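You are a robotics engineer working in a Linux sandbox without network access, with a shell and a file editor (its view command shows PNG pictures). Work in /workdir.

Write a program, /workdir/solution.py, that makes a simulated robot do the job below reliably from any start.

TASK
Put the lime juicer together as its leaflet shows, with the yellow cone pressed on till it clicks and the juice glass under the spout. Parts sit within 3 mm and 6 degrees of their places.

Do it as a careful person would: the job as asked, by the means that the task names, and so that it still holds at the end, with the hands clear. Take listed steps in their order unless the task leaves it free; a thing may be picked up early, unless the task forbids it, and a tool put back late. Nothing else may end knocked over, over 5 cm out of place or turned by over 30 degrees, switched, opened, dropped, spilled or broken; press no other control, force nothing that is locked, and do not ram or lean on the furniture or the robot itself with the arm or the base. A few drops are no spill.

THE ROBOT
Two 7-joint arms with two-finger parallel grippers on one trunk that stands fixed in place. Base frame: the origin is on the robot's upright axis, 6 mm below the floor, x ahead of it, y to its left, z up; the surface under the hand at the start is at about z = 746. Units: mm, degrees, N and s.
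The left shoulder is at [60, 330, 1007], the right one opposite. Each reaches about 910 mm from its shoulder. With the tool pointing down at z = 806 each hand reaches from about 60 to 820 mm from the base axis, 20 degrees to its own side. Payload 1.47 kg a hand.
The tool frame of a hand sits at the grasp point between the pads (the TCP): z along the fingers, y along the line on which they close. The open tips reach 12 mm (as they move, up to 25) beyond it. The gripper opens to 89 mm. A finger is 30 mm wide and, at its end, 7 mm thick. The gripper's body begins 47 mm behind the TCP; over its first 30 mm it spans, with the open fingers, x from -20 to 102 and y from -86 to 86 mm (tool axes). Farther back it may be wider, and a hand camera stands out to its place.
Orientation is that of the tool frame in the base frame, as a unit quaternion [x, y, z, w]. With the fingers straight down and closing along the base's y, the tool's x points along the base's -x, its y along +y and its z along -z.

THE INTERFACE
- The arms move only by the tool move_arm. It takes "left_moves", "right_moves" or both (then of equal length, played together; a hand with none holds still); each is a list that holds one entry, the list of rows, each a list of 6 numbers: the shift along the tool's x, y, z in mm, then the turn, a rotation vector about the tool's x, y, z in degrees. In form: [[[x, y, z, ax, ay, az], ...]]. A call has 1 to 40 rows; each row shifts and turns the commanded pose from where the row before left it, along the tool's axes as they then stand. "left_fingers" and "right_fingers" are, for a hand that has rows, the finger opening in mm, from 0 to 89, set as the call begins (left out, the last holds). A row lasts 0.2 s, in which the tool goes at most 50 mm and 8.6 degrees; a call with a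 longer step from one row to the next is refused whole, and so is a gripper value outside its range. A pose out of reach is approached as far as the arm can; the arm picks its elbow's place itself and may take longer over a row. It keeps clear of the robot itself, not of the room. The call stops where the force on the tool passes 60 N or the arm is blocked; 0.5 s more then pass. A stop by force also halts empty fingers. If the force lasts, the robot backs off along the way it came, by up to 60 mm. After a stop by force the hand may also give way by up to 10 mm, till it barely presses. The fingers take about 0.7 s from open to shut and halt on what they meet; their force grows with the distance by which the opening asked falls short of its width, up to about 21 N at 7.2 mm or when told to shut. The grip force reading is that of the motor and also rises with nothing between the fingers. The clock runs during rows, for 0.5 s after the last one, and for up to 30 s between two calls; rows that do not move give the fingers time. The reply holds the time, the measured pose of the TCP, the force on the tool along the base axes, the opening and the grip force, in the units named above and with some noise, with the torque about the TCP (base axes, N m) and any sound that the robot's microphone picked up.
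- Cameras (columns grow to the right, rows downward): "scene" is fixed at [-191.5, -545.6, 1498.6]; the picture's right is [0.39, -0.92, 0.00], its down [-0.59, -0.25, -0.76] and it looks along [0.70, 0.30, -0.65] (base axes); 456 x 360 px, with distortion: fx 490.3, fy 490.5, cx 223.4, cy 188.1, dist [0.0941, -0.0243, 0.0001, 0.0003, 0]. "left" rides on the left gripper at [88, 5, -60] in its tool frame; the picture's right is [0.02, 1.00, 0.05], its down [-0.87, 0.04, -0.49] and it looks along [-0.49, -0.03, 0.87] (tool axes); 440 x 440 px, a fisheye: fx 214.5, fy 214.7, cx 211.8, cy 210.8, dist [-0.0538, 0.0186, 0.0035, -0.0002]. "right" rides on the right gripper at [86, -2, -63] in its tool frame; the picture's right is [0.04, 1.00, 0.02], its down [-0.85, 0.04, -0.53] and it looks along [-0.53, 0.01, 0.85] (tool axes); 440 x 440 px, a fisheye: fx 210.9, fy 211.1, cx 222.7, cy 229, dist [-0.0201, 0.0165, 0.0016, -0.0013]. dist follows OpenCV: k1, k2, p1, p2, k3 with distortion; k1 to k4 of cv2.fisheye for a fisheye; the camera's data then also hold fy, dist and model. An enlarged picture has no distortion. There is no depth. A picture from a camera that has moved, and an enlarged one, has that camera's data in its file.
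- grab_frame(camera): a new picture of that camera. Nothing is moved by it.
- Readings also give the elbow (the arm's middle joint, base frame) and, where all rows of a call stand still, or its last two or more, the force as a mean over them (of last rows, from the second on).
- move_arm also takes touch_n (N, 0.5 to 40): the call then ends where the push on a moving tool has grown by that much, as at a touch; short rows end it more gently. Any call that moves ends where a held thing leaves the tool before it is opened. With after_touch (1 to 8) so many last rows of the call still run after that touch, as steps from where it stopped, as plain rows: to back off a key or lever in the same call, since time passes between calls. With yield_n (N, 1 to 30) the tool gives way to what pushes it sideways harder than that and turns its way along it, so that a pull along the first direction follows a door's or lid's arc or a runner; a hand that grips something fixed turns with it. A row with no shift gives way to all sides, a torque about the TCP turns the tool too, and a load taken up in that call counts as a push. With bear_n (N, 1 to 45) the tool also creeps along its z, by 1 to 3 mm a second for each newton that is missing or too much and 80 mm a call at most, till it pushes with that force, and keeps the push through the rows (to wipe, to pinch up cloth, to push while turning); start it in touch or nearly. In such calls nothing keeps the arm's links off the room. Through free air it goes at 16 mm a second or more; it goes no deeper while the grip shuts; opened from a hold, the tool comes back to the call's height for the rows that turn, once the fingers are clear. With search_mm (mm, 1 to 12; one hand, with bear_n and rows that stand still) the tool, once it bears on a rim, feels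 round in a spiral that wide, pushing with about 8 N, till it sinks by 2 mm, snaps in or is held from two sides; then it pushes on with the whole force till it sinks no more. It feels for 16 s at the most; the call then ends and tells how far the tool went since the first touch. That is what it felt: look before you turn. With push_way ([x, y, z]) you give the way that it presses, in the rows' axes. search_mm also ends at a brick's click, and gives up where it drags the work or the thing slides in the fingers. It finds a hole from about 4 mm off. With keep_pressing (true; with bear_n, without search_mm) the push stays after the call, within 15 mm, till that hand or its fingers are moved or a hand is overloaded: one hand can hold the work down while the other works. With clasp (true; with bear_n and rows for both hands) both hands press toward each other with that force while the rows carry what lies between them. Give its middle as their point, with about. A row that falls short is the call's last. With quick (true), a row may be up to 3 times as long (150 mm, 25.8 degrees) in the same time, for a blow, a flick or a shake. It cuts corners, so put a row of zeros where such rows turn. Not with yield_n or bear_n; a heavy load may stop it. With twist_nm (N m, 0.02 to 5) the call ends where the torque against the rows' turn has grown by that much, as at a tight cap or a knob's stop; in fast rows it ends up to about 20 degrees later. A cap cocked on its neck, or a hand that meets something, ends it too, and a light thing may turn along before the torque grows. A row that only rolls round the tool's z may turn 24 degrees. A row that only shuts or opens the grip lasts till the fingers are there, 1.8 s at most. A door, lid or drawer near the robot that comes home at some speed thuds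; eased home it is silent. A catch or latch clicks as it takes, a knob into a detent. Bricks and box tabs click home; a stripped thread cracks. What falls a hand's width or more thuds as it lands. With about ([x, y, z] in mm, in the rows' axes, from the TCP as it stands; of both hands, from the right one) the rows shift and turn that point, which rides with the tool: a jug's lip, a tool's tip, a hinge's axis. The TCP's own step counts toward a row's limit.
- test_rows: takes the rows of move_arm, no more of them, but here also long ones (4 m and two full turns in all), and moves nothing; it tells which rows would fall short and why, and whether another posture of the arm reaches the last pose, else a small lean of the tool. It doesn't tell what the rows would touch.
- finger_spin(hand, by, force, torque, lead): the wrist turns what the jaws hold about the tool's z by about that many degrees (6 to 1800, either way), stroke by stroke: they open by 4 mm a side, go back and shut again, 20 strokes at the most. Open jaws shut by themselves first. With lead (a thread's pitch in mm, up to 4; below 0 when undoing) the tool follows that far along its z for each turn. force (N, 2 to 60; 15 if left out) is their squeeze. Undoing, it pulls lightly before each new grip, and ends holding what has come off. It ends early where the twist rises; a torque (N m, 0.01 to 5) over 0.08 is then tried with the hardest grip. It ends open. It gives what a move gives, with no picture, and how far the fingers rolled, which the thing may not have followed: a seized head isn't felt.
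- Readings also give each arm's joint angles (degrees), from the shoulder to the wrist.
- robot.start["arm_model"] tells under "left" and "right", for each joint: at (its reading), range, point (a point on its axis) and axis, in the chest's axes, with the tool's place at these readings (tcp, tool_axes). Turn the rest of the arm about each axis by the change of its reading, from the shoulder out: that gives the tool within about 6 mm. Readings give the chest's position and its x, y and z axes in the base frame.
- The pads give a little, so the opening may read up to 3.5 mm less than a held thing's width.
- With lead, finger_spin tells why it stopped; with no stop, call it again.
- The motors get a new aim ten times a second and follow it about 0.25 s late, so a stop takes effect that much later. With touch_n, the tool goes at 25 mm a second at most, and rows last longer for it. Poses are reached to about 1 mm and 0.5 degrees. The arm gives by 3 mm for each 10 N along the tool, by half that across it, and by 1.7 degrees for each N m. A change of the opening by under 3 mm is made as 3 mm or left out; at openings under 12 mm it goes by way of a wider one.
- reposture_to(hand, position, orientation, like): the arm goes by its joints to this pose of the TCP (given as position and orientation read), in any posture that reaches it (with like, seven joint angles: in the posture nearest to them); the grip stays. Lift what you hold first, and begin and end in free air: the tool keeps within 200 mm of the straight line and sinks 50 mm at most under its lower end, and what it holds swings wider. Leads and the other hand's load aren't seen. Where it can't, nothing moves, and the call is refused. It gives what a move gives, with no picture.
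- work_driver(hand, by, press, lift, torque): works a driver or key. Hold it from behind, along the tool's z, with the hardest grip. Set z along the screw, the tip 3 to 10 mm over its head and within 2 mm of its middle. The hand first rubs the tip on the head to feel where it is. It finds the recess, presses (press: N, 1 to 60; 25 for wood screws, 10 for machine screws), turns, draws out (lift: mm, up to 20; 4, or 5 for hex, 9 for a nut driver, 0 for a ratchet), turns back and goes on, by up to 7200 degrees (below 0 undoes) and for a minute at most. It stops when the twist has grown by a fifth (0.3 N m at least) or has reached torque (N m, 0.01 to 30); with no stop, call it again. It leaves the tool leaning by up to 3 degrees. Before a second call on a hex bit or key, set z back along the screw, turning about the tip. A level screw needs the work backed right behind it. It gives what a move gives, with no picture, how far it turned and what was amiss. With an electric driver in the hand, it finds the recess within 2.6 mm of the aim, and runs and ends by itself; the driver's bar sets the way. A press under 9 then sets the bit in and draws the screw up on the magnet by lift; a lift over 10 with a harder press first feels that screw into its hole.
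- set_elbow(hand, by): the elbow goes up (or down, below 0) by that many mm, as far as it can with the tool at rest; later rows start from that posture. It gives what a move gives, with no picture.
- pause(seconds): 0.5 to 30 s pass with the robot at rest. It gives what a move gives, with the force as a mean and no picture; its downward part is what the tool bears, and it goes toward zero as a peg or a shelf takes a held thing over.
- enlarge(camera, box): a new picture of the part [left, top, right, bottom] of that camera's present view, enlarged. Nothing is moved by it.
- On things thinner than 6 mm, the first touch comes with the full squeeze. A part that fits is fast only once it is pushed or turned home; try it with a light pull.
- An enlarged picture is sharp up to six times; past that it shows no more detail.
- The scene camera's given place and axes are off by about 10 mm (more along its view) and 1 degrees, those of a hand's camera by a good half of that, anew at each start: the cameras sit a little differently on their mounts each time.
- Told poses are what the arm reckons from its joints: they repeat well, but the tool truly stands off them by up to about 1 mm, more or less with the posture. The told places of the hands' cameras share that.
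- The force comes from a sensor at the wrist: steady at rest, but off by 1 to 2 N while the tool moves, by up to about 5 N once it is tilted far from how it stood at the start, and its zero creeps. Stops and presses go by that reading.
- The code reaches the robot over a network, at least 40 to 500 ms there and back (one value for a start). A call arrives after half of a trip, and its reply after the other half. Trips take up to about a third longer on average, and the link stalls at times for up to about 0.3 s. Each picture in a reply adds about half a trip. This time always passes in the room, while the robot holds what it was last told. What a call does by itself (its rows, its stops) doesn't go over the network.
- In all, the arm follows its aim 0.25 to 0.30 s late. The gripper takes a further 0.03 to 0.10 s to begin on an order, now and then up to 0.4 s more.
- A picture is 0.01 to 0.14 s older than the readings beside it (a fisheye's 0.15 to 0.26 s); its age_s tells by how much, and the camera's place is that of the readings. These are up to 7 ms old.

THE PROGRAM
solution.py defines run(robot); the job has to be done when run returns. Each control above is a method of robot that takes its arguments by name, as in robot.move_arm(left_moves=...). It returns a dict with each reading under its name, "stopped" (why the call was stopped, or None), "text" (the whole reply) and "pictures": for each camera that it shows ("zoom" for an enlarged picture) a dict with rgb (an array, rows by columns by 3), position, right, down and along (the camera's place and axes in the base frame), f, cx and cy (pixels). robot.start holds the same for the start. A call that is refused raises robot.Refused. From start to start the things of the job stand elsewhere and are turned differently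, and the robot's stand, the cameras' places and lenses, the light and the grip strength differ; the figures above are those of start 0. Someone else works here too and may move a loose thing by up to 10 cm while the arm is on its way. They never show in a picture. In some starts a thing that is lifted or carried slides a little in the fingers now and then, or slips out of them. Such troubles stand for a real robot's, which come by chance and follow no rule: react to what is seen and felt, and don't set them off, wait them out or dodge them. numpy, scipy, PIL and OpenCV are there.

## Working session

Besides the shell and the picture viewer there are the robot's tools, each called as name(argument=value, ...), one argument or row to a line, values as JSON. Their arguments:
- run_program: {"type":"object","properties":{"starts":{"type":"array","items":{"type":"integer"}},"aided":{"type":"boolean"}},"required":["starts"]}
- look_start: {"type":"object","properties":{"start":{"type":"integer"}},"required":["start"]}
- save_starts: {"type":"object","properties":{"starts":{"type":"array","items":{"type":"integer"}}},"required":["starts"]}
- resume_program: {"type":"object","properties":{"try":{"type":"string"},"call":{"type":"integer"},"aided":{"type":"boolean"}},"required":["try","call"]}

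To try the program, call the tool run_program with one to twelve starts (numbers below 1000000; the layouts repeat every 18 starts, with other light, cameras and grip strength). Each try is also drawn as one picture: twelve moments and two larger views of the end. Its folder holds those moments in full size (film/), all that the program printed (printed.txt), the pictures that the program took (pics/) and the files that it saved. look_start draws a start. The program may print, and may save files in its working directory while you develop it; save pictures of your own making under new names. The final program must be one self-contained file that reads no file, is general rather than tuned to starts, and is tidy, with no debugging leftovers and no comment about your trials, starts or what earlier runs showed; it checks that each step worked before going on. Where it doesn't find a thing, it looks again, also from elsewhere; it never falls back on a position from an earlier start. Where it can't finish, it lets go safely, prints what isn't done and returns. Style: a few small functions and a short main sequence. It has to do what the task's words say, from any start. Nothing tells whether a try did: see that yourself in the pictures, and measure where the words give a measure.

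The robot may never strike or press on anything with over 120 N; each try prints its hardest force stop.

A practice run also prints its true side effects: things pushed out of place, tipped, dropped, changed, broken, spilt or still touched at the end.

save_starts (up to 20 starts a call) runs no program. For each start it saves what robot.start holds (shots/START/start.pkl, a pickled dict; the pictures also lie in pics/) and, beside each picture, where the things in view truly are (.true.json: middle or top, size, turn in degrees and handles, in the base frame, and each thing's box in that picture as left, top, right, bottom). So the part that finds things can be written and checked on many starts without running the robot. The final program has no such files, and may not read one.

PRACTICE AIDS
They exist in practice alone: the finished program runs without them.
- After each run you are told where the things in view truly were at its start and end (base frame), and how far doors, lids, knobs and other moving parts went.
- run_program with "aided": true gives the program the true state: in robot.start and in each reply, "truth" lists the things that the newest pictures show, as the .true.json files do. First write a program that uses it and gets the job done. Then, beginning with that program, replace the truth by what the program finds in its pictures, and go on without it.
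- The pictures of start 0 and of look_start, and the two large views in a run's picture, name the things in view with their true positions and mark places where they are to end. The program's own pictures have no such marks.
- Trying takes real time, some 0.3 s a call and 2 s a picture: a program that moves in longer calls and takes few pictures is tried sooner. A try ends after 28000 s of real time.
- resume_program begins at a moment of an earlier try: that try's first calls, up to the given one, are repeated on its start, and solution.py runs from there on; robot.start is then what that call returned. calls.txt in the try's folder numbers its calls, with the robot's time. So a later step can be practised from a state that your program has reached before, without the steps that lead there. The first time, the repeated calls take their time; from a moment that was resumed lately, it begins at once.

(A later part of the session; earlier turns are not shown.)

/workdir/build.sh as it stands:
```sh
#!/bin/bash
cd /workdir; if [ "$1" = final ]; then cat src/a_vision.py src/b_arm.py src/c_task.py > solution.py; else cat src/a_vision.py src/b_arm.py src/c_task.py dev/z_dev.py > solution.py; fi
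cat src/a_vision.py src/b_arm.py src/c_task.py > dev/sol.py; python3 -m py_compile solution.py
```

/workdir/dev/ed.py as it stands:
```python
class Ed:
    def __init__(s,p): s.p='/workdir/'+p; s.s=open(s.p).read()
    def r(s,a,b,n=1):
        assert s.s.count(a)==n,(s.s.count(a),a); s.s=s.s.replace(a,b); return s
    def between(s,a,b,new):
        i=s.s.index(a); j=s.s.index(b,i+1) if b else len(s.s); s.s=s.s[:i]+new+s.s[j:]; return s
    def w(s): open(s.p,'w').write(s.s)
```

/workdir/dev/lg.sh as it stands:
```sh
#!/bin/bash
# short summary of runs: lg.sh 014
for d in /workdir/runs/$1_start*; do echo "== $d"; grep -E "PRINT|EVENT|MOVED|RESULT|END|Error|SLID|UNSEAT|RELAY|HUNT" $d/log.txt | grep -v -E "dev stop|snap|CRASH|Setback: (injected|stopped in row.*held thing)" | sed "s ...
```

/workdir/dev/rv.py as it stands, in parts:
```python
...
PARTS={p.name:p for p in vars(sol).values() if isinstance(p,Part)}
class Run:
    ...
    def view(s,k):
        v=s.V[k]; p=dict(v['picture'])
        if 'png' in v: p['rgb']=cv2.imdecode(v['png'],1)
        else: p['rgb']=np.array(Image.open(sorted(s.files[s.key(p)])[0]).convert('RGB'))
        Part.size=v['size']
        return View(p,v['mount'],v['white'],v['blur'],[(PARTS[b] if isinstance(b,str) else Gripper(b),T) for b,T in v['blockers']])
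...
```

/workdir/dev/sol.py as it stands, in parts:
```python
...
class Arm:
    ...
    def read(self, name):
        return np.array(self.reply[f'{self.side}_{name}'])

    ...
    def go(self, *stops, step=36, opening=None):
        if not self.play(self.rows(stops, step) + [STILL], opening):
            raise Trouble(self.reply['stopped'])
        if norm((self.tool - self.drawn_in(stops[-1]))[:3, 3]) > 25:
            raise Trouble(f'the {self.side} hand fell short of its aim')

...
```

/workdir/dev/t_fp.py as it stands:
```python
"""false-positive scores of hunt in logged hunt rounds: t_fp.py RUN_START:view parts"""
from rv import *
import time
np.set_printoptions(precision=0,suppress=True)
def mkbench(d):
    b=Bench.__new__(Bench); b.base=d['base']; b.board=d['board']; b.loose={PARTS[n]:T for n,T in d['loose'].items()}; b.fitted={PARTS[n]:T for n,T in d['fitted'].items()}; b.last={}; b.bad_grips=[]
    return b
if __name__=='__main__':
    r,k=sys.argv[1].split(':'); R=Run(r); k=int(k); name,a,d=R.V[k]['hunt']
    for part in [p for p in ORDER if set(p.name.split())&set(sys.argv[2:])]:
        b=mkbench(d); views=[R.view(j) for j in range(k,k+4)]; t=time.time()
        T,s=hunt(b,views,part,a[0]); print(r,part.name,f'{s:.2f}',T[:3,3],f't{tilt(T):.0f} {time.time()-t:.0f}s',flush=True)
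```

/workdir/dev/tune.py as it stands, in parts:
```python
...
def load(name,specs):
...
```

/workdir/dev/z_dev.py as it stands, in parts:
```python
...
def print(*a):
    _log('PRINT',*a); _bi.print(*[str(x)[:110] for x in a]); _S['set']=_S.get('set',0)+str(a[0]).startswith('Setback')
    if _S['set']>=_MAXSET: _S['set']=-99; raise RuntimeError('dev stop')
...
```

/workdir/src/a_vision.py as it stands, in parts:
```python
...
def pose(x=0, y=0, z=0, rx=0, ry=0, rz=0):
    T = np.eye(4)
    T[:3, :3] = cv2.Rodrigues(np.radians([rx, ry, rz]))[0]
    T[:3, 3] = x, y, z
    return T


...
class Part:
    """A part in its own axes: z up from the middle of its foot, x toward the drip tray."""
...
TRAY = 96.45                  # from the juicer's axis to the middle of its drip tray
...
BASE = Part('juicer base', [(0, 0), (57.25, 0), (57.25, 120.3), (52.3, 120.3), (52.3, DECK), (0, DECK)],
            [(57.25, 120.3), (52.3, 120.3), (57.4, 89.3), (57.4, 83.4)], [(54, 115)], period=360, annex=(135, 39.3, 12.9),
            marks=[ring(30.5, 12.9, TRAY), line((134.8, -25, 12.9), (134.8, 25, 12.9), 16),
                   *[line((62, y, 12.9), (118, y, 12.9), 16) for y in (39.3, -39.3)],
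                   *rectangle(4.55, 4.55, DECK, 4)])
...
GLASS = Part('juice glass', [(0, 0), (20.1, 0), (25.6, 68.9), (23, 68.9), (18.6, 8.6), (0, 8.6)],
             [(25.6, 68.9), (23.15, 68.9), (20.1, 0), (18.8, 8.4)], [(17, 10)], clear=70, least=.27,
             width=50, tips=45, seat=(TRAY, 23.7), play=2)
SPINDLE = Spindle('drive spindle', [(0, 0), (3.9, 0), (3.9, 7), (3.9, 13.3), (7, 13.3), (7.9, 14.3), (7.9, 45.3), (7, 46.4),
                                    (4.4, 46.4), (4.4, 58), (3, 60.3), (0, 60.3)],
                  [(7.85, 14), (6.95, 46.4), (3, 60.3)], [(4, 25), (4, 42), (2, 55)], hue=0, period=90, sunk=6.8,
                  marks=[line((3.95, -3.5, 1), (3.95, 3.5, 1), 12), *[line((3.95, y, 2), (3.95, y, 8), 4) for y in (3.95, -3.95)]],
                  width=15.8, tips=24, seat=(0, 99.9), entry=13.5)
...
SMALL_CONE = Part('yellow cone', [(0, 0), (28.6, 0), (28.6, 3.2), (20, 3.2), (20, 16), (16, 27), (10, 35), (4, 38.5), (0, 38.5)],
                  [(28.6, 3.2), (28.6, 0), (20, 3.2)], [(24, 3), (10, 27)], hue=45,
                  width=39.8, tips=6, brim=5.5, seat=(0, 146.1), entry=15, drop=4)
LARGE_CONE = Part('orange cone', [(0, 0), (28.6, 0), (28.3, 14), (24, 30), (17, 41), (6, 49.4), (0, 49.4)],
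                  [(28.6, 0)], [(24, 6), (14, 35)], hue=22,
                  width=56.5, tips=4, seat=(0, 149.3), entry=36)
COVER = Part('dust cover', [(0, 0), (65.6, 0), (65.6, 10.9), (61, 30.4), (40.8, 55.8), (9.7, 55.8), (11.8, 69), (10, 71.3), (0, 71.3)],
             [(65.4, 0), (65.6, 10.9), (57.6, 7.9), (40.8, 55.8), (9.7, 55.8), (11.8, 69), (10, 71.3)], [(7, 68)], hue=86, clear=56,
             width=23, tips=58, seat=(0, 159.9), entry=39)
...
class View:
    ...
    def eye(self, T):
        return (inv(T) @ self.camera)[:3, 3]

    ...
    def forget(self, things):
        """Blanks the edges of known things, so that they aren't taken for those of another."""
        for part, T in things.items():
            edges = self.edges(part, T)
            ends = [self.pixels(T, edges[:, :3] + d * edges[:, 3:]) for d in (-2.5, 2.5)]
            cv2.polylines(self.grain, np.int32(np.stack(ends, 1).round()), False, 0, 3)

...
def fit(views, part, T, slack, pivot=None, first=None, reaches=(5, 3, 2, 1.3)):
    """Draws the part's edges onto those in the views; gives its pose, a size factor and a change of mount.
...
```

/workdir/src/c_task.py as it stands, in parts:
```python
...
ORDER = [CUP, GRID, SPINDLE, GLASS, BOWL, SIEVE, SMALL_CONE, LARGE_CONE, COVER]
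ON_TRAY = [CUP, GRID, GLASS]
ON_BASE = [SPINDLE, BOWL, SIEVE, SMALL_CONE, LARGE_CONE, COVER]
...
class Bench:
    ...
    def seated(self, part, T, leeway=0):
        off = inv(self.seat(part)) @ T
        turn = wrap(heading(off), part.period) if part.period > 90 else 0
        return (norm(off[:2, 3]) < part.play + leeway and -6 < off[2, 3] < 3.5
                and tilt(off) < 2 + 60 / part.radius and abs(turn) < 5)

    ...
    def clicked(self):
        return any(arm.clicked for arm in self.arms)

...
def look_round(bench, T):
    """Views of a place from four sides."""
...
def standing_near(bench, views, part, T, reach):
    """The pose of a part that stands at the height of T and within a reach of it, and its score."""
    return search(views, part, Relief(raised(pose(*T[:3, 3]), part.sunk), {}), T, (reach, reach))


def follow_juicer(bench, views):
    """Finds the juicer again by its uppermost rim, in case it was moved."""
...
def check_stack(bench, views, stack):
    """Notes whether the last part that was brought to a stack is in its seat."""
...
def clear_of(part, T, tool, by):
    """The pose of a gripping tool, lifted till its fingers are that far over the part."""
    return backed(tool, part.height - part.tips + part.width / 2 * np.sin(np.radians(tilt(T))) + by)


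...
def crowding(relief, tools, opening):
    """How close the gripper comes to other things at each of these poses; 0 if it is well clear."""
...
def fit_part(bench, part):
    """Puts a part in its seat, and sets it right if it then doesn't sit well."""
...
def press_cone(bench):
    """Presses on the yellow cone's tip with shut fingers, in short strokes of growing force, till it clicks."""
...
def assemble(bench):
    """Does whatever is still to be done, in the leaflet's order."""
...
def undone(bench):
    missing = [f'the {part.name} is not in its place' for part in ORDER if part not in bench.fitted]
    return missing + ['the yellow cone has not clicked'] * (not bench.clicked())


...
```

View /tmp/o.png

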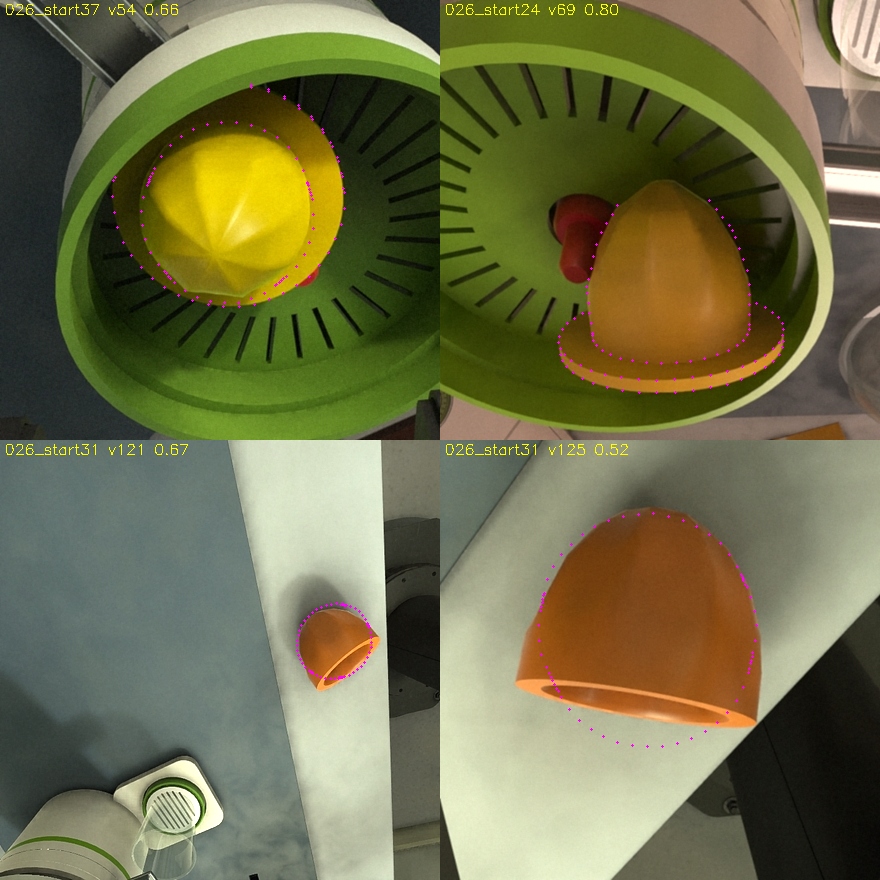

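```bash
cd /workdir && export OMP_NUM_THREADS=1; python3 - <<'E'
import sys; sys.path.insert(0,'/workdir/dev'); sys.path.insert(0,'/workdir')
from ed import Ed
e=Ed('src/a_vision.py')
e.r('''[(0, 0), (28.6, 0), (28.3, 14), (24, 30), (17, 41), (6, 49.4), (0, 49.4)],
                  [(28.6, 0)],''','''[(24, 0), (28.6, 0), (28.3, 14), (24, 30), (17, 41), (6, 49.4), (0, 49.4), (0, 35), (24, 12)],
                  [(28.6, 0), (24, 0)],''').w()
e=Ed('src/c_task.py')
e.r("if upright[1] > part.least + .2:","if upright[1] > part.least + .3:")
e.r("Move = namedtuple('Move', 'cost arm take put to_seat')","Move = namedtuple('Move', 'cost arm take put to_seat opening')")
e.r('''        take_cost = crowding(relief, takes, part.width + 16) + [strain''','''        wide, narrow = crowding(relief, takes, part.width + 16), crowding(relief, takes, part.width + 7) + 6
        take_cost = np.minimum(wide, narrow) + [strain''')
e.r("takes[i], puts[j], to_seat)","takes[i], puts[j], to_seat, part.width + (16 if wide[i] < narrow[i] else 7))")
e.r("clear_of(part, T, move.take, 37), opening=part.width + 16)","clear_of(part, T, move.take, 37), move.opening)")
e.r("T, (_, arm, take, put, to_seat) = hover","T, (_, arm, take, put, to_seat, _) = hover")
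e.w()
E
./build.sh; cd dev; python3 t_fp.py 26_31:121 "orange cone" 2>&1 | tail -3 & cd /workdir/dev; cat > t_ins.py <<'E'
from rv import *
import re
np.set_printoptions(precision=1,suppress=True,linewidth=220)
for f in sorted(glob.glob('/workdir/runs/02[3-9]_*/views.pkl')):
    d=f[:-10]; ev=re.findall(r'INSPECT juice glass v(\d+) (\S+) .*ERR \[(.*)\]',open(d+'/log.txt').read())
    if not ev: continue
    R=Run.__new__(Run); V=R.V=pickle.load(open(f,'rb')); log=open(d+'/log.txt').read()
    firsts=[int(x) for x in re.findall(r'search (?:juicer base|juice bowl|pulp sieve|dust cover)  v(\d+)',log)]
    for k,sc,err in ev:
        k=int(k); k0=min(x for x in firsts if k-3<=x<=k); b=[v['plans'][-1][2] for v in V[:k0] if 'plans' in v][-1]
        vs=sorted([R.view(i) for i in range(k0,k0+4)],key=lambda v:-v.eye(b['base'])[0])[:2]
        things={BASE:b['base'],**{PARTS[n]:b['base']@T for n,T in b['fitted'].items() if n!='juice glass'}}
        seat=b['base']@pose(TRAY*Part.size,0,23.7*Part.size); tr=np.array(V[k]['truth']['juice glass']['centre']); out=[]
        for mode in (0,1):
            if mode: [v.forget(things) for v in vs]
            T,s=standing_near(None,vs,GLASS,seat,0); out.append(f'{s:.2f} e{norm(T[:2,3]-tr[:2]):.0f}')
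        print(d[-11:],k,'there' if norm(tr[:2]-seat[:2,3])<9 else 'AWAY ',len(b['fitted']),*out,sep=' | ')
E
python3 t_ins.py; wait
```

```text
023_start18 | 59 | there | 8 | 0.48 e1 | 0.17 e1
023_start19 | 57 | there | 5 | 0.44 e1 | 0.17 e1
023_start19 | 73 | there | 5 | 0.44 e1 | 0.17 e1
023_start20 | 55 | there | 8 | 0.33 e4 | 0.18 e3
023_start21 | 49 | there | 8 | 0.26 e1 | 0.15 e2
023_start22 | 53 | there | 8 | 0.44 e1 | 0.25 e1
023_start23 | 34 | AWAY  | 3 | 0.30 e156 | 0.12 e149
023_start23 | 71 | there | 8 | 0.36 e0 | 0.19 e0
023_start34 | 55 | there | 8 | 0.37 e1 | 0.22 e1
024_start25 | 49 | there | 4 | 0.44 e2 | 0.27 e1
024_start28 | 29 | AWAY  | 3 | 0.29 e148 | 0.09 e165
025_start24 | 64 | there | 4 | 0.50 e0 | 0.24 e0
025_start24 | 81 | there | 5 | 0.44 e0 | 0.20 e1
025_start24 | 98 | there | 6 | 0.44 e0 | 0.19 e0
025_start24 | 114 | there | 6 | 0.44 e0 | 0.20 e0
025_start24 | 124 | there | 6 | 0.44 e1 | 0.20 e0
025_start25 | 36 | there | 4 | 0.45 e1 | 0.29 e1
025_start25 | 46 | there | 4 | 0.44 e0 | 0.29 e0
025_start25 | 64 | there | 5 | 0.35 e0 | 0.18 e1
025_start25 | 77 | there | 5 | 0.42 e0 | 0.14 e0
025_start25 | 90 | there | 5 | 0.41 e1 | 0.14 e0
025_start27 | 62 | there | 4 | 0.48 e1 | 0.25 e1
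025_start27 | 77 | there | 5 | 0.38 e0 | 0.17 e1
025_start27 | 85 | there | 6 | 0.38 e1 | 0.18 e0
025_start27 | 110 | there | 8 | 0.42 e1 | 0.16 e4
025_start28 | 29 | AWAY  | 3 | 0.29 e154 | 0.13 e145
025_start28 | 50 | there | 5 | 0.34 e1 | 0.21 e0
025_start28 | 81 | there | 8 | 0.40 e2 | 0.20 e1
025_start29 | 75 | there | 6 | 0.46 e0 | 0.19 e0
025_start29 | 97 | there | 8 | 0.48 e0 | 0.20 e0
025_start30 | 46 | AWAY  | 3 | 0.34 e183 | 0.16 e179
025_start30 | 59 | AWAY  | 3 | 0.34 e134 | 0.16 e134
025_start30 | 74 | AWAY  | 3 | 0.35 e160 | 0.15 e174
025_start30 | 79 | AWAY  | 3 | 0.36 e149 | 0.15 e152
025_start30 | 100 | there | 5 | 0.49 e1 | 0.19 e1
025_start30 | 121 | there | 6 | 0.45 e1 | 0.17 e1
026_start31 | 139 | there | 7 | 0.34 e3 | 0.14 e5
026_start31 | 163 | there | 7 | 0.38 e2 | 0.15 e6
026_start35 | 62 | AWAY  | 3 | 0.31 e258 | 0.07 e254
```

```bash
cd /workdir && export OMP_NUM_THREADS=1; python3 - <<'E'
import sys; sys.path.insert(0,'/workdir/dev'); sys.path.insert(0,'/workdir')
from ed import Ed
e=Ed('src/c_task.py')
e.between('def check_stack(','# ---------------------------------------------------------------- choosing','''def check_stack(bench, views, stack):
    """Notes whether the last part that was brought to a stack is in its seat."""
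    for part in reversed([part for part in stack if part in bench.last]):
        T, score = standing_near(bench, views, part, bench.seat(part), 0)
        shows = score > (.6 * part.least if part in bench.fitted else part.least + .12)
        if part is not GLASS:
            T = fit(views, part, T, (1.5, 1.5, 1.5, 1, 1))[0]
        if shows and part is GLASS:   # only a close look tells its exact place
            bench.loose[part] = T
        elif shows and bench.seated(part, T, leeway=2):
            bench.fitted.setdefault(part, inv(bench.base) @ T)
            bench.loose.pop(part, None)
        elif part in bench.fitted:
            bench.loose[part] = bench.base @ bench.fitted.pop(part)
        elif part in bench.loose:
            continue
        return


def inspect(bench):
    """Looks at the juicer from all round and notes what is in its seat."""
    views = look_round(bench, bench.base @ pose(30, 0, 70))
    follow_juicer(bench, views)
    check_stack(bench, views, ON_BASE)
    if GLASS not in bench.fitted:
        check_stack(bench, sorted(views, key=lambda view: -view.eye(bench.base)[0])[:2], ON_TRAY)


''')
e.between('def assemble(','def undone(','''def assemble(bench):
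    """Does whatever is still to be done, in the leaflet's order."""
    for part in ORDER:
        if part is COVER:     # the work so far may have shaken the glass off its place
            bench.loose[GLASS] = bench.base @ bench.fitted.pop(GLASS)
            fit_part(bench, GLASS)
        if part not in bench.fitted:
            fit_part(bench, part)
        if part is SMALL_CONE and not bench.clicked():
            press_cone(bench)


''')
e.w()
E
./build.sh; cd dev; cat t_fp.py | head -20; python3 t_fp.py 26_31:121 orange
```

```text
"""false-positive scores of hunt in logged hunt rounds: t_fp.py RUN_START:view parts"""
from rv import *
import time
np.set_printoptions(precision=0,suppress=True)
def mkbench(d):
    b=Bench.__new__(Bench); b.base=d['base']; b.board=d['board']; b.loose={PARTS[n]:T for n,T in d['loose'].items()}; b.fitted={PARTS[n]:T for n,T in d['fitted'].items()}; b.last={}; b.bad_grips=[]
    return b
if __name__=='__main__':
    r,k=sys.argv[1].split(':'); R=Run(r); k=int(k); name,a,d=R.V[k]['hunt']
    for part in [p for p in ORDER if set(p.name.split())&set(sys.argv[2:])]:
        b=mkbench(d); views=[R.view(j) for j in range(k,k+4)]; t=time.time()
        T,s=hunt(b,views,part,a[0]); print(r,part.name,f'{s:.2f}',T[:3,3],f't{tilt(T):.0f} {time.time()-t:.0f}s',flush=True)
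26_31 orange cone 0.93 [ 307. -198.  773.] t122 38s
```

```bash
cd /workdir && grep -h RESULT runs/02[0-6]_*/log.txt | grep -E "sieve [0-3]\.[0-9](/t[0-9])? cone [0-9]\." | sed 's/.*spindle/spindle/; s/glass.*sieve/sieve/' ; grep -E "snap" -B7 -A1 runs/025_start30/log.txt | cut -c1-130
```

```text
spindle 1.3/0 sieve 1.3 cone 1.6 cone 2.3 cover 0.9
spindle 0.6/0 sieve 1.6 cone 0.7 cone 1.0 cover 0.9
spindle 1.7/0 sieve 1.6 cone 1.6 cone 1.4 cover 0.8
spindle 2.0/0 sieve 1.7 cone 1.8 cone 1.6 cover 1.4
spindle 1.2/0 sieve 0.6 cone 0.9 cone 0.7 cover 1.5
spindle 1.4/-3 sieve 0.5 cone 1.1 cone 1.4 cover 0.9
spindle 1.3/-1 sieve 3.4 cone 1.5 cone 2.3 cover 2.3
spindle 0.7/-5 sieve 1.5 cone 0.9 cone 0.7 cover 1.5
spindle 0.6/0 sieve 0.8 cone 0.7 cone 0.6 cover 1.8
spindle 2.2/0/t4 sieve 2.2 cone 5.2/t4 cone 164.2/t179 cover 340.3
spindle 2.0/0/t5 sieve 2.1 cone 5.0/t5 cone 358.0/t139 cover 293.7
[412 1006s]  spot yellow cone v133 score 0.78 [ 511.9 -175.4  881. ] h-49.5 t0.0 ERR [-0.1  0.6 -0.5] yaw 0.0 truetilt 4
[412 1006s]  seated yellow cone [-1.9  0.3 -0. ] t0.0
[413 1007s]    mv r 2 [520.7, -182.6, 1003.0] F [0.0, -0.2, -0.4] o 52.5 j [5, 28, -4, 78, 31, 109, 41] e [245, -317, 1239]
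[414 1009s]    mv r rep [512.0, -175.3, 1002.7] F [0.0, 0.0, 0.4] o 52.5 j [17, 0, 1, 110, 0, 69, 3] e [112, -311, 1299]
[415 1010s]    mv r 3 [511.7, -175.1, 967.7] F [-0.1, 0.0, 0.2] o 0.0 j [17, 1, 2, 114, 0, 63, 3] e [116, -310, 1298]
[416 1012s]    mv r 4 [513.0, -174.7, 947.9] F [0.0, -0.1, 0.4] o 0.0 j [16, 2, 2, 116, 0, 60, 3] e [124, -309, 1297]
[417 1014s]    mv r 13 [512.3, -175.3, 942.0] F [0.1, 0.0, 2.3] o 0.0 j [16, 2, 2, 118, 0, 58, 4] e [121, -309, 1298]
[417 1014s] EVENT ['heard: snap', 'touch']
[418 1016s]    mv r 5 [511.4, -175.5, 982.2] F [0.0, -0.1, 0.1] o 0.0 j [16, 1, 2, 112, 0, 66, 3] e [117, -311, 1298]
```

```bash
cd /workdir && python3 - <<'E'
import re,glob,pickle,numpy as np
for f in sorted(glob.glob('runs/02[3-6]_*/views.pkl')):
    V=pickle.load(open(f,'rb')); out=[]; b=None;cur=''
    for v in V:
        if b and 'cone' in cur and not v['hand'] and v['blur']>1 and v['uses'] and len(v['blockers'])>1:
            n,T,s=v['uses'][-1]; o=(np.linalg.inv(b['base'])@T)[:3,3]
            if np.hypot(*o[:2])<9 and n.split()[-1] in('cone','spindle'): out.append(f"{n[:3]} {np.hypot(*o[:2]):.1f}/t{v['truth'][{'yellow cone':'small cone','orange cone':'large cone'}.get(n,n)]['tilt']}")
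        if 'plans' in v: cur,_,b=v['plans'][-1]
    if out: print(f[5:16],*out,sep='  ')
E
```

```text
023_start18  dri 0.8/t0  yel 0.7/t0  yel 0.6/t0  ora 2.0/t0
023_start20  dri 0.4/t0  yel 0.4/t0  yel 0.3/t0  ora 1.1/t0
023_start21  dri 1.1/t0  yel 0.5/t0  yel 0.8/t0  ora 2.4/t0
023_start22  dri 0.6/t0  yel 1.0/t0  yel 0.6/t0  ora 1.8/t0
023_start23  dri 1.0/t0  yel 1.3/t0  yel 0.2/t0  ora 1.0/t0
023_start34  dri 0.4/t0  yel 0.0/t0  yel 0.8/t0  ora 2.1/t0
025_start27  dri 0.6/t0  yel 0.9/t0  yel 1.0/t0  ora 1.1/t0
025_start28  dri 0.8/t0  yel 1.0/t0  yel 0.4/t0  ora 1.6/t0
025_start29  dri 0.8/t0  yel 0.3/t0  yel 0.5/t0  ora 1.0/t0
025_start30  dri 0.5/t0  dri 3.1/t3  yel 4.4/t4
026_start31  dri 0.4/t0  yel 0.4/t0  yel 1.5/t0  yel 1.4/t0
```

```bash
cd /workdir && python3 - <<'E'
import sys; sys.path.insert(0,'/workdir/dev'); sys.path.insert(0,'/workdir')
from ed import Ed
e=Ed('src/c_task.py')
e.r('''def set_down(''','''def straighten(bench, arm, T):
    """The spindle has play in its socket. If it leans, draws it upright by the cone that was just put on it at T."""
    back = (bench.base - T)[:2, 3]
    if norm(back) < 1.8:
        return T
    arm.go(pose(*back, 1) @ arm.aim, step=1)
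    return pose(*back) @ T


def set_down(''')
e.r('''            return seat @ pose(rz=turn)
''','''            return straighten(bench, arm, seat @ pose(rz=turn)) if part in CONES else seat @ pose(rz=turn)
''')
e.r("part not in (SPINDLE, SMALL_CONE, LARGE_CONE)","part not in (SPINDLE, *CONES)")
e.r("ON_TRAY = [","CONES = [SMALL_CONE, LARGE_CONE]\nON_TRAY = [")
e.w()
E
./build.sh; cat > dev/bias.py <<'E'
from rv import *
import collections
np.set_printoptions(precision=1,suppress=True)
D=collections.defaultdict(list)
for f in sorted(glob.glob('/workdir/runs/*/views.pkl')):
    if int(f[14:17])<int(sys.argv[1]): continue
    V=pickle.load(open(f,'rb')); cur=''
    for v in V:
        if cur and v['blur']>1 and v['uses'] and len(v['blockers'])>=1 and v['uses'][-1][0]==cur and len(v['uses'])<6:
            n,T,s=v['uses'][-1]; t=v['truth'].get({'yellow cone':'small cone','orange cone':'large cone'}.get(n,n)); Part.size=v['size']
            if not t: continue
            c=np.array(t['centre'])-pose(rz=t['yaw']-90)[:3,0]*15.5*Part.size*(n=='juice bowl')
            e=(T@pose(z=PARTS[n].height/2))[:3,3]-c; u=(np.array(v['picture']['position'])-c)[:2]; u/=norm(u)
            if norm(e)<6 and t['tilt']<4: D[n,'hand' if v['hand'] else 'seat' if norm((T-b['base'])[:2,3])<9 or (n in('drip cup','drip grid','juice glass') and T[2,3]>b['base'][2,3]+3) else 'board'].append([e[:2]@u,u[0]*e[1]-u[1]*e[0],e[2]])
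        if 'plans' in v: cur,_,b=v['plans'][-1]
for p in ORDER: print(f'{p.name:14}',*[f'{w} {np.mean(D[p.name,w],0)}±{np.std(D[p.name,w],0)[:2]}' for w in('board','hand','seat')])
E
python3 dev/bias.py 22
```

```text
drip cup       board [ 0.4  0.1 -0. ]±[0.9 0.5] hand [ 1.  -0.1  0. ]±[1.3 0.6] seat [ 0.4 -0.1 -0.1]±[0.9 0.7]
drip grid      board [-0.3 -0.5  0. ]±[0.6 0.7] hand [-1.2  0.1 -0.2]±[1.1 0.8] seat [-0.3  0.   0.1]±[0.7 0.7]
drive spindle  board [-0.  -0.1  0.1]±[0.6 0.6] hand [-0.1 -0.1 -0.1]±[0.8 0.7] seat [ 0.2 -0.   0.3]±[0.5 0.5]
juice glass    board [ 0.1 -0.3 -0.1]±[0.6 0.5] hand [0.5 0.  0.2]±[0.7 0.9] seat [ 0.5 -0.  -0. ]±[0.7 0.6]
juice bowl     board [-0.1 -0.  -0.1]±[0.7 0.6] hand [-0.3  0.2 -0.2]±[0.7 0.5] seat [-0.4 -0.1  0.1]±[0.5 0.7]
pulp sieve     board [ 0.3  0.2 -0. ]±[0.6 0.6] hand [ 0.3  0.2 -0.1]±[0.7 0.6] seat [0.3 0.3 0.3]±[0.3 0.6]
yellow cone    board [ 0.2 -0.3  0.2]±[0.5 0.9] hand [-0.2 -0.  -0.1]±[1.2 0.5] seat [-0.3 -0.  -0.7]±[0.7 0.6]
orange cone    board [-0.2 -0.1  0.1]±[0.6 0.4] hand [ 0.2 -0.  -0.1]±[0.6 0.3] seat [ 1.  -0.   0.4]±[0.7 0.5]
dust cover     board [0.4 0.2 0.1]±[0.5 0.6] hand [ 1.1  0.3 -0. ]±[1.  0.6] seat [0.1 0.  0.3]±[0.5 0.5]
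```

```bash
cd /workdir
rm -rf src_v3; cp -r src src_v3; ./build.sh; grep -n "^_MAXSET" solution.py
```

```text
1292:_MAXSET=4; _DROP=.9; _SHIFT=0; _ONLY='cone cover'
```

run_program(
  starts=[30,32,35,37,24],
  aided=true,
)

```text
start 30: the program ran to its end; ended at 681 s after 261 calls; force stops 0; side effects: jc sieve is still touched; jc small was dropped, not set down; picture: runs/029_start30/film.png
truly, at the start (base frame, mm): juicer base middle [456.0, -148.0, 799.0], turned -112.0 degrees; drip cup middle [343.0, -213.0, 748.0], turned 108.0 degrees; drip grid middle [536.0, -419.0, 748.0], turned 146.0 degrees; juice glass middle [425.0, -357.0, 774.0], turned -108.0 degrees; drive spindle middle [394.0, -18.0, 763.0], turned 0.0 degrees; juice bowl middle [534.0, 14.0, 760.0], turned 142.0 degrees; pulp sieve middle [548.0, -274.0, 755.0], turned 129.0 degrees; large cone middle [351.0, -325.0, 765.0], turned 99.0 degrees; dust cover middle [399.0, 113.0, 775.0], turned -120.0 degrees; small cone middle [591.0, 127.0, 759.0], turned -90.0 degrees; cream pot middle [476.0, -479.0, 749.0], turned -106.0 degrees; water beaker middle [424.0, -564.0, 761.0], turned -151.0 degrees; pudding sample middle [309.0, -482.0, 751.0], turned -101.0 degrees; draining board middle [468.0, -130.0, 736.0], turned -96.0 degrees; tasting spoon middle [553.0, -584.0, 737.0], turned -117.0 degrees; tasting tray leaflet middle [789.0, -370.0, 867.0], turned -98.0 degrees
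truly, at the end (base frame, mm): juicer base middle [457.0, -148.0, 799.0], turned -112.0 degrees; drip cup middle [406.0, -127.0, 754.0], turned 82.0 degrees; drip grid middle [406.0, -127.0, 757.0], turned -110.0 degrees; juice glass middle [407.0, -127.0, 796.0], turned -75.0 degrees; drive spindle middle [492.0, -161.0, 865.0], turned -22.0 degrees; juice bowl middle [479.0, -157.0, 870.0], turned -109.0 degrees; pulp sieve middle [495.0, -162.0, 888.0], turned 145.0 degrees; large cone middle [351.0, -325.0, 765.0], turned 99.0 degrees; dust cover middle [399.0, 113.0, 775.0], turned -120.0 degrees; small cone middle [517.0, -163.0, 893.0], turned -149.0 degrees; draining board middle [468.0, -130.0, 736.0], turned -96.0 degrees; tasting tray leaflet middle [789.0, -370.0, 867.0], turned -98.0 degrees; cream pot middle [476.0, -479.0, 749.0], turned -106.0 degrees; pudding sample middle [309.0, -482.0, 751.0], turned -101.0 degrees; napkin middle [591.0, 335.0, 751.0], its own corners [[604.0, 403.0, 732.0], [498.0, 322.0, 735.0], [560.0, 212.0, 732.0], [688.0, 403.0, 734.0]], 29% lying open; water beaker middle [424.0, -564.0, 761.0], turned -151.0 degrees
Setback: injected drop.
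Setback: the fingers met something on their way to the yellow cone.
Setback: the fingers met something on their way to the yellow cone.
Setback: the fingers met something on their way to the yellow cone.
CRASH

start 32: the program ran to its end; ended at 1097 s after 412 calls; force stops 0; side effects: none; picture: runs/029_start32/film.png
truly, at the start (base frame, mm): juicer base middle [512.0, -3.0, 809.0], turned -90.0 degrees; drip cup middle [410.0, -122.0, 757.0], turned -31.0 degrees; drip grid middle [605.0, -259.0, 756.0], turned -62.0 degrees; juice glass middle [418.0, -225.0, 784.0], turned -101.0 degrees; drive spindle middle [393.0, 91.0, 772.0], turned -87.0 degrees; juice bowl middle [559.0, 149.0, 769.0], turned -74.0 degrees; pulp sieve middle [582.0, -149.0, 764.0], turned 43.0 degrees; large cone middle [521.0, -255.0, 774.0], turned -35.0 degrees; dust cover middle [374.0, 222.0, 785.0], turned -21.0 degrees; small cone middle [561.0, 267.0, 768.0], turned 166.0 degrees; water beaker middle [457.0, -387.0, 771.0], turned -86.0 degrees; draining board middle [493.0, -8.0, 744.0], turned -84.0 degrees; cream pot middle [531.0, -382.0, 758.0], turned -86.0 degrees; pudding sample middle [379.0, -422.0, 760.0], turned -84.0 degrees; tasting tray leaflet middle [825.0, -159.0, 880.0], turned -86.0 degrees; tasting spoon middle [645.0, -419.0, 745.0], turned -86.0 degrees
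truly, at the end (base frame, mm): juicer base middle [512.0, -3.0, 809.0], turned -90.0 degrees; drip cup middle [454.0, -3.0, 763.0], turned -7.0 degrees; drip grid middle [454.0, -4.0, 766.0], turned 89.0 degrees; juice glass middle [455.0, -5.0, 807.0], turned -77.0 degrees; juice bowl middle [534.0, -4.0, 883.0], turned -90.0 degrees; pulp sieve middle [549.0, -5.0, 903.0], turned 56.0 degrees; large cone middle [551.0, -4.0, 924.0], turned 83.0 degrees; dust cover middle [548.0, -6.0, 945.0], turned -51.0 degrees; small cone middle [551.0, -4.0, 915.0], turned -119.0 degrees; pudding sample middle [379.0, -422.0, 760.0], turned -84.0 degrees; napkin middle [486.0, 494.0, 757.0], its own corners [[480.0, 558.0, 740.0], [394.0, 455.0, 740.0], [510.0, 379.0, 740.0], [562.0, 575.0, 741.0]], 28% lying open; water beaker middle [457.0, -387.0, 771.0], turned -86.0 degrees; cream pot middle [531.0, -382.0, 758.0], turned -86.0 degrees
Setback: injected drop.
Setback: injected drop.
Setback: injected drop.
The juicer is together.

start 35: the program ran to its end; ended at 454 s after 239 calls; force stops 0; side effects: jc large was dropped, not set down; picture: runs/029_start35/film.png
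truly, at the start (base frame, mm): juicer base middle [556.0, -106.0, 801.0], turned -98.0 degrees; drip cup middle [438.0, -184.0, 752.0], turned -162.0 degrees; drip grid middle [631.0, -358.0, 751.0], turned -80.0 degrees; juice glass middle [502.0, -356.0, 777.0], turned 67.0 degrees; drive spindle middle [503.0, 7.0, 766.0], turned 80.0 degrees; juice bowl middle [669.0, 3.0, 763.0], turned 89.0 degrees; pulp sieve middle [625.0, -241.0, 758.0], turned 144.0 degrees; large cone middle [440.0, -274.0, 768.0], turned 65.0 degrees; dust cover middle [537.0, 104.0, 778.0], turned -51.0 degrees; small cone middle [701.0, 110.0, 762.0], turned 147.0 degrees; water beaker middle [478.0, -457.0, 763.0], turned -65.0 degrees; pudding sample middle [394.0, -491.0, 754.0], turned -153.0 degrees; draining board middle [568.0, -109.0, 739.0], turned -100.0 degrees; cream pot middle [495.0, -557.0, 752.0], turned -135.0 degrees
truly, at the end (base frame, mm): juicer base middle [556.0, -106.0, 801.0], turned -98.0 degrees; drip cup middle [502.0, -97.0, 757.0], turned 179.0 degrees; drip grid middle [501.0, -98.0, 760.0], turned 82.0 degrees; juice glass middle [501.0, -98.0, 799.0], turned 98.0 degrees; juice bowl middle [577.0, -110.0, 871.0], turned -99.0 degrees; pulp sieve middle [592.0, -112.0, 890.0], turned 155.0 degrees; large cone middle [593.0, -111.0, 909.0], turned 105.0 degrees; dust cover middle [592.0, -111.0, 930.0], turned -70.0 degrees; small cone middle [593.0, -112.0, 901.0], turned 104.0 degrees; pudding sample middle [394.0, -491.0, 754.0], turned -153.0 degrees; water beaker middle [478.0, -457.0, 763.0], turned -65.0 degrees; cream pot middle [495.0, -557.0, 752.0], turned -135.0 degrees; tasting spoon middle [620.0, -478.0, 740.0], turned -75.0 degrees
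Setback: injected drop.
The juicer is together.

start 37: the program ran to its end; ended at 2084 s after 626 calls; force stops 0; side effects: none; picture: runs/029_start37/film.png
truly, at the start (base frame, mm): juicer base middle [588.0, 15.0, 817.0], turned -98.0 degrees; drip cup middle [471.0, -147.0, 766.0], turned -88.0 degrees; drip grid middle [709.0, -248.0, 765.0], turned -90.0 degrees; juice glass middle [584.0, -264.0, 792.0], turned 139.0 degrees; drive spindle middle [489.0, 86.0, 781.0], turned 95.0 degrees; juice bowl middle [641.0, 151.0, 778.0], turned -38.0 degrees; pulp sieve middle [681.0, -139.0, 773.0], turned -20.0 degrees; large cone middle [663.0, 262.0, 783.0], turned 143.0 degrees; dust cover middle [492.0, 197.0, 793.0], turned 149.0 degrees; small cone middle [496.0, -223.0, 777.0], turned 68.0 degrees; pudding sample middle [510.0, -388.0, 768.0], turned -92.0 degrees; water beaker middle [583.0, -411.0, 777.0], turned -98.0 degrees; draining board middle [585.0, -13.0, 753.0], turned -85.0 degrees; napkin middle [606.0, 497.0, 768.0], its own corners [[604.0, 566.0, 749.0], [517.0, 465.0, 752.0], [600.0, 369.0, 749.0], [687.0, 583.0, 751.0]], 29% lying open
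truly, at the end (base frame, mm): juicer base middle [588.0, 15.0, 817.0], turned -98.0 degrees; drip cup middle [531.0, 23.0, 772.0], turned -74.0 degrees; drip grid middle [531.0, 25.0, 775.0], turned -97.0 degrees; juice glass middle [533.0, 23.0, 815.0], turned 178.0 degrees; juice bowl middle [609.0, 11.0, 889.0], turned -98.0 degrees; pulp sieve middle [624.0, 8.0, 909.0], turned -29.0 degrees; large cone middle [626.0, 9.0, 929.0], turned 72.0 degrees; dust cover middle [506.0, 355.0, 784.0], turned 149.0 degrees; small cone middle [626.0, 9.0, 921.0], turned 87.0 degrees; pudding sample middle [510.0, -388.0, 768.0], turned -92.0 degrees; water beaker middle [583.0, -411.0, 777.0], turned -98.0 degrees; cream pot middle [681.0, -423.0, 766.0], turned -66.0 degrees; napkin middle [606.0, 497.0, 768.0], its own corners [[604.0, 566.0, 749.0], [517.0, 465.0, 752.0], [600.0, 369.0, 749.0], [687.0, 583.0, 751.0]], 29% lying open; tasting spoon middle [783.0, -417.0, 754.0], turned -129.0 degrees; draining board middle [585.0, -13.0, 753.0], turned -85.0 degrees
Setback: injected drop.
Setback: injected drop.
Setback: the dust cover is not in sight.
Setback: the dust cover is not in sight.
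Setback: the dust cover is not in sight.
CRASH

start 24: the program ran to its end; ended at 650 s after 264 calls; force stops 0; side effects: jc sieve is still touched; picture: runs/029_start24/film.png
truly, at the start (base frame, mm): juicer base middle [568.0, 25.0, 810.0], turned -108.0 degrees; drip cup middle [446.0, -73.0, 760.0], turned 56.0 degrees; drip grid middle [623.0, -260.0, 759.0], turned 146.0 degrees; juice glass middle [495.0, -202.0, 785.0], turned 159.0 degrees; drive spindle middle [485.0, 147.0, 775.0], turned 172.0 degrees; juice bowl middle [642.0, 155.0, 771.0], turned -29.0 degrees; pulp sieve middle [589.0, -125.0, 767.0], turned 5.0 degrees; large cone middle [422.0, -169.0, 776.0], turned 35.0 degrees; dust cover middle [486.0, 257.0, 786.0], turned -168.0 degrees; small cone middle [709.0, 267.0, 771.0], turned -49.0 degrees; draining board middle [556.0, 33.0, 748.0], turned -97.0 degrees; pudding sample middle [389.0, -415.0, 764.0], turned -101.0 degrees
truly, at the end (base frame, mm): juicer base middle [568.0, 25.0, 810.0], turned -108.0 degrees; drip cup middle [517.0, 42.0, 766.0], turned 65.0 degrees; drip grid middle [516.0, 42.0, 768.0], turned -109.0 degrees; juice glass middle [518.0, 42.0, 808.0], turned 178.0 degrees; drive spindle middle [604.0, 14.0, 877.0], turned 162.0 degrees; juice bowl middle [589.0, 18.0, 880.0], turned -109.0 degrees; pulp sieve middle [603.0, 13.0, 899.0], turned 15.0 degrees; large cone middle [422.0, -169.0, 776.0], turned 35.0 degrees; dust cover middle [486.0, 257.0, 786.0], turned -168.0 degrees; small cone middle [579.0, 6.0, 904.0], turned -9.0 degrees; draining board middle [556.0, 33.0, 748.0], turned -97.0 degrees; tasting tray leaflet middle [878.0, -177.0, 881.0], turned -88.0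 degrees; napkin middle [563.0, 485.0, 762.0], its own corners [[564.0, 554.0, 744.0], [473.0, 456.0, 747.0], [553.0, 358.0, 744.0], [647.0, 568.0, 745.0]], 29% lying open; tasting spoon middle [626.0, -351.0, 749.0], turned -131.0 degrees; juicer leaflet middle [867.0, 330.0, 881.0], turned -88.0 degrees
Setback: injected drop.
Setback: the fingers met something on their way to the yellow cone.
Setback: the fingers met something on their way to the yellow cone.
Setback: the fingers met something on their way to the yellow cone.
CRASH
```

```bash
cd /workdir && dev/lg.sh 027 150 | head -90
```

```text
== /workdir/runs/027_start*grep: /workdir/runs/027_start*/log.txt: No such file or directory
```

```bash
cd /workdir && dev/lg.sh 029 150 | grep -v -E "HUNT dust cover v.. 0\.[0-3]|HUNT dust cover v... 0\.[0-3]" | head -70; grep "HUNT dust" runs/029_start37/log.txt | head -3 | cut -c1-150
```

```text
== /workdir/runs/029_start24
[156 302s] EVENT DROP small cone [608.8, 48.6, 1007.4] o 0.0
[185 376s] HUNT yellow cone v50 0.61 [579.1  22.1 913.4] h-0.9 t119.6 ERR [0.5 0.1 0.3] yaw 0.0 truetilt 119
[185 376s] PLAN RELAY yellow cone right cost 218.2 | psi 60 lean 33 str 567 | psi 101 lean 50 str 436 crowd [187.5   0. ]
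[191 421s] PRINT Setback: the fingers met something on their way to the yellow cone.
[220 490s] HUNT yellow cone v63 0.64 [581.   22.6 912.6] h-3.1 t118.2 ERR [ 0.5  0.3 -0.1] yaw 0.0 truetilt 118
[220 490s] PLAN RELAY yellow cone right cost 211.1 | psi -123 lean 33 str 570 | psi -79 lean 50 str 437 crowd [180.4   0. ]
[226 536s] PRINT Setback: the fingers met something on their way to the yellow cone.
[255 604s] HUNT yellow cone v76 0.64 [580.5  22.6 912.1] h-2.8 t118.3 ERR [ 0.1  0.4 -0.6] yaw 0.0 truetilt 118
[255 604s] PLAN RELAY yellow cone right cost 247.0 | psi 57 lean 33 str 569 | psi 101 lean 50 str 437 crowd [186.5   0. ]
[261 650s] PRINT Setback: the fingers met something on their way to the yellow cone.
[264 650s] RESULT BAD 3 cup 1.5 grid 0.6/-1 spindle 0.8/0 glass 2.4 bowl 0.5/-1 sieve 0.6 cone 26.7/t121 cone 294.4 cover 310.9
[264 650s] END cpu 201 views 81 low elbow 1163.2
== /workdir/runs/029_start30
[157 325s] EVENT DROP small cone [470.2, -134.7, 994.2] o 0.0
[187 408s] HUNT yellow cone v51 0.58 [ 509.6 -146.6  902.3] h53.1 t121.3 ERR [ 0.9  0.5 -0.4] yaw 0.0 truetilt 121
[187 408s] PLAN RELAY yellow cone right cost 221.9 | psi 90 lean 36 str 358 | psi 65 lean 50 str 529 crowd [190.5   0. ]
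[192 453s] PRINT Setback: the fingers met something on their way to the yellow cone.
[220 523s] HUNT yellow cone v64 0.58 [ 510.3 -147.3  902.3] h30.7 t121.4 ERR [1.  0.  0.7] yaw 0.0 truetilt 121
[220 523s] PLAN RELAY yellow cone right cost 207.0 | psi -88 lean 38 str 345 | psi -115 lean 50 str 529 crowd [174.7   0. ]
[225 565s] PRINT Setback: the fingers met something on their way to the yellow cone.
[253 635s] HUNT yellow cone v77 0.56 [ 510.4 -148.1  902. ] h31.5 t121.1 ERR [0.4 0.2 0.4] yaw 0.0 truetilt 121
[253 635s] PLAN RELAY yellow cone right cost 235.8 | psi 94 lean 38 str 346 | psi 65 lean 50 str 529 crowd [173.5   0. ]
[258 680s] PRINT Setback: the fingers met something on their way to the yellow cone.
[261 680s] RESULT BAD 4 cup 0.6 grid 0.6/2 spindle 1.4/0/t1 glass 1.6 bowl 1.9/3/t2 sieve 3.5/t2 cone 26.4/t120 cone 258.4 cover 328.3
[261 680s] END cpu 205 views 82 low elbow 1190.0
== /workdir/runs/029_start32
[55 147s] SLID drip cup v18 slid/firm/used [0.89, 0.7, 0.89] change [-0.3 -0.   1.9 -0.1 -0.3  0. ] [455.2  -3.2 784.4] h29.9 t0.3 ERR [ 0.1  0.8 -0.7
[90 212s] SLID drive spindle v27 slid/firm/used [0.77, 0.69, 0.76] change [-0.9 -0.1  1.5 -0.4  0.9  2. ] [549.5  -2.  886.1] h-2.1 t0.9 ERR [-0.8  0.
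[98 222s] SLID drive spindle v29 slid/firm/used [0.74, 0.61, 0.73] change [ 1.3  0.3 -1.2  0.   0.2  0.3] [553.1  -3.2 875.5] h-0.2 t0.1 ERR [0.1 0.7 
[169 348s] EVENT DROP small cone [539.7, 54.0, 1010.7] o 0.0
[198 429s] HUNT yellow cone v53 0.16 [618.4   3.1 940. ] h-56.3 t93.0 ERR [ 102.4 -407.8  180. ] yaw 0.0 truetilt 1
[206 470s] HUNT yellow cone v57 0.17 [642.   74.8 760.6] h6.0 t72.2 ERR [ 129.3 -346.1    7.6] yaw 0.0 truetilt 1
[215 516s] HUNT yellow cone v61 0.19 [ 688.6 -182.1  789.6] h9.7 t54.0 ERR [ 173.3 -604.1   42. ] yaw 0.0 truetilt 1
[224 563s] HUNT yellow cone v65 0.30 [265.7 160.2 765.6] h5.9 t69.4 ERR [-283.3 -264.1   13.4] yaw 0.0 truetilt 1
[233 610s] HUNT yellow cone v69 0.17 [242.4 -42.6 740.3] h6.0 t0.0 ERR [-288.6 -465.6    0.6] yaw 0.0 truetilt 1
[242 657s] HUNT yellow cone v73 0.53 [531.2 422.4 740.3] h6.0 t0.0 ERR [ 0.2 -0.6  0.6] yaw 0.0 truetilt 1
[275 750s] EVENT DROP large cone [530.7, -125.8, 1011.7] o 0.0
[305 832s] HUNT orange cone v90 0.86 [527.5 -97.9 787.3] h-106.2 t122.5 ERR [ 1.  -0.7  1. ] yaw 0.0 truetilt 123
[305 832s] PLAN RELAY orange cone left cost 31.8 | psi -108 lean 33 str 520 | psi -96 lean 50 str 493 crowd [1.5 0. ]
[348 955s] EVENT DROP dust cover [374.1, 222.2, 1034.6] o 0.0
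[382 1037s] HUNT dust cover v111 0.86 [376.7 206.2 750.3] h6.0 t0.0 ERR [0.7 0.2 1.1] yaw 0.0 truetilt 0
[409 1096s] PRINT The juicer is together.
[412 1096s] RESULT BAD 1 cup 0.7 grid 1.2/-1 spindle 1.1/0 glass 2.2 bowl 2.0/0 sieve 3.0 cone 1.0 cone 1.1 cover 4.3
[412 1096s] END cpu 331 views 123 low elbow 1186.2
== /workdir/runs/029_start35
[99 205s] SLID drive spindle v29 slid/firm/used [0.44, 0.3, 0.44] change [ 0.8  0.1 -1.7  0.   0.5 -0.3] [ 593.3 -111.5  864.6] h-8.1 t0.4 ERR [-1.8 -
[194 368s] EVENT DROP large cone [580.9, -126.3, 997.8] o 0.0
[236 454s] PRINT The juicer is together.
[239 454s] RESULT OK cup 1.4 grid 0.9/0 spindle 1.2/-1 glass 0.9 bowl 1.7/-1 sieve 1.2 cone 0.9 cone 0.5 cover 0.7
[239 454s] END cpu 65 views 63 low elbow 1130.9
== /workdir/runs/029_start37
[54 146s] SLID drip cup v18 slid/firm/used [0.7, 0.41, 0.7] change [-1.1 -0.4 -2.2 -0.2 -1.5  0. ] [533.5  22.4 796.7] h22.2 t1.8 ERR [ 1.3 -0.5 -1.7]
[106 246s] SLID juice glass v31 slid/firm/used [0.59, 0.28, 0.59] change [-0.5  0.4 11.5  0.3 -0.2  0. ] [532.2  23.5 793.3] h42.2 t0.5 ERR [ 0.4 -0.3
[180 388s] EVENT DROP large cone [605.6, 32.2, 1015.1] o 0.0
[210 470s] HUNT orange cone v54 0.62 [613.3  22.7 920.9] h25.4 t58.0 ERR [-0.5 -0.1 -0.2] yaw 0.0 truetilt 58
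[210 470s] PLAN RELAY orange cone left cost 102.7 | psi -25 lean 4 str 574 | psi -59 lean 20 str 576 crowd [88.2  0. ]
[213 506s] UNSEATED orange cone [13.6 -9.9 16.3] t58.7
[216 517s] TRUTH MOVED pulp sieve [624.0, 10.0, 909.0] [629.0, 11.0, 909.0] yaw -27.0 -30.0 tilt 0
[216 517s] TRUTH MOVED small cone [623.0, 10.0, 921.0] [629.0, 9.0, 921.0] yaw 85.0 87.0 tilt 2
[242 572s] UNSEATED juice glass [ 2.9  2.4 -0. ] t0.1
[263 609s] EVENT DROP dust cover [600.3, 17.0, 1079.8] o 0.0
[280 645s] UNSEATED juice glass [-0.2  2.8 -0. ] t0.1
[389 1081s] PRINT Setback: the dust cover is not in sight.
[506 1567s] PRINT Setback: the dust cover is not in sight.
[623 2053s] PRINT Setback: the dust cover is not in sight.
[626 2053s] RESULT BAD 1 cup 1.2 grid 2.4/1 spindle 0.8/1 glass 1.0 bowl 2.0/0 sieve 2.6 cone 0.9 cone 0.7 cover 401.5/t153
[626 2053s] END cpu 1741 views 206 low elbow 1174.1
[308 706s] HUNT dust cover v80 0.22 [ 656.8   -7.5 1009.1] h4.8 t178.9 ERR [ 150.1 -362.4  190. ] yaw 0.0 truetilt 153
[320 753s] HUNT dust cover v84 0.34 [616.   92.4 957.7] h1.5 t36.4 ERR [ 105.  -282.8  202. ] yaw 0.0 truetilt 153
[333 805s] HUNT dust cover v88 0.33 [645.9 -69.7 962.7] h10.5 t36.0 ERR [ 125.4 -410.1  207.1] yaw 0.0 truetilt 153
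```

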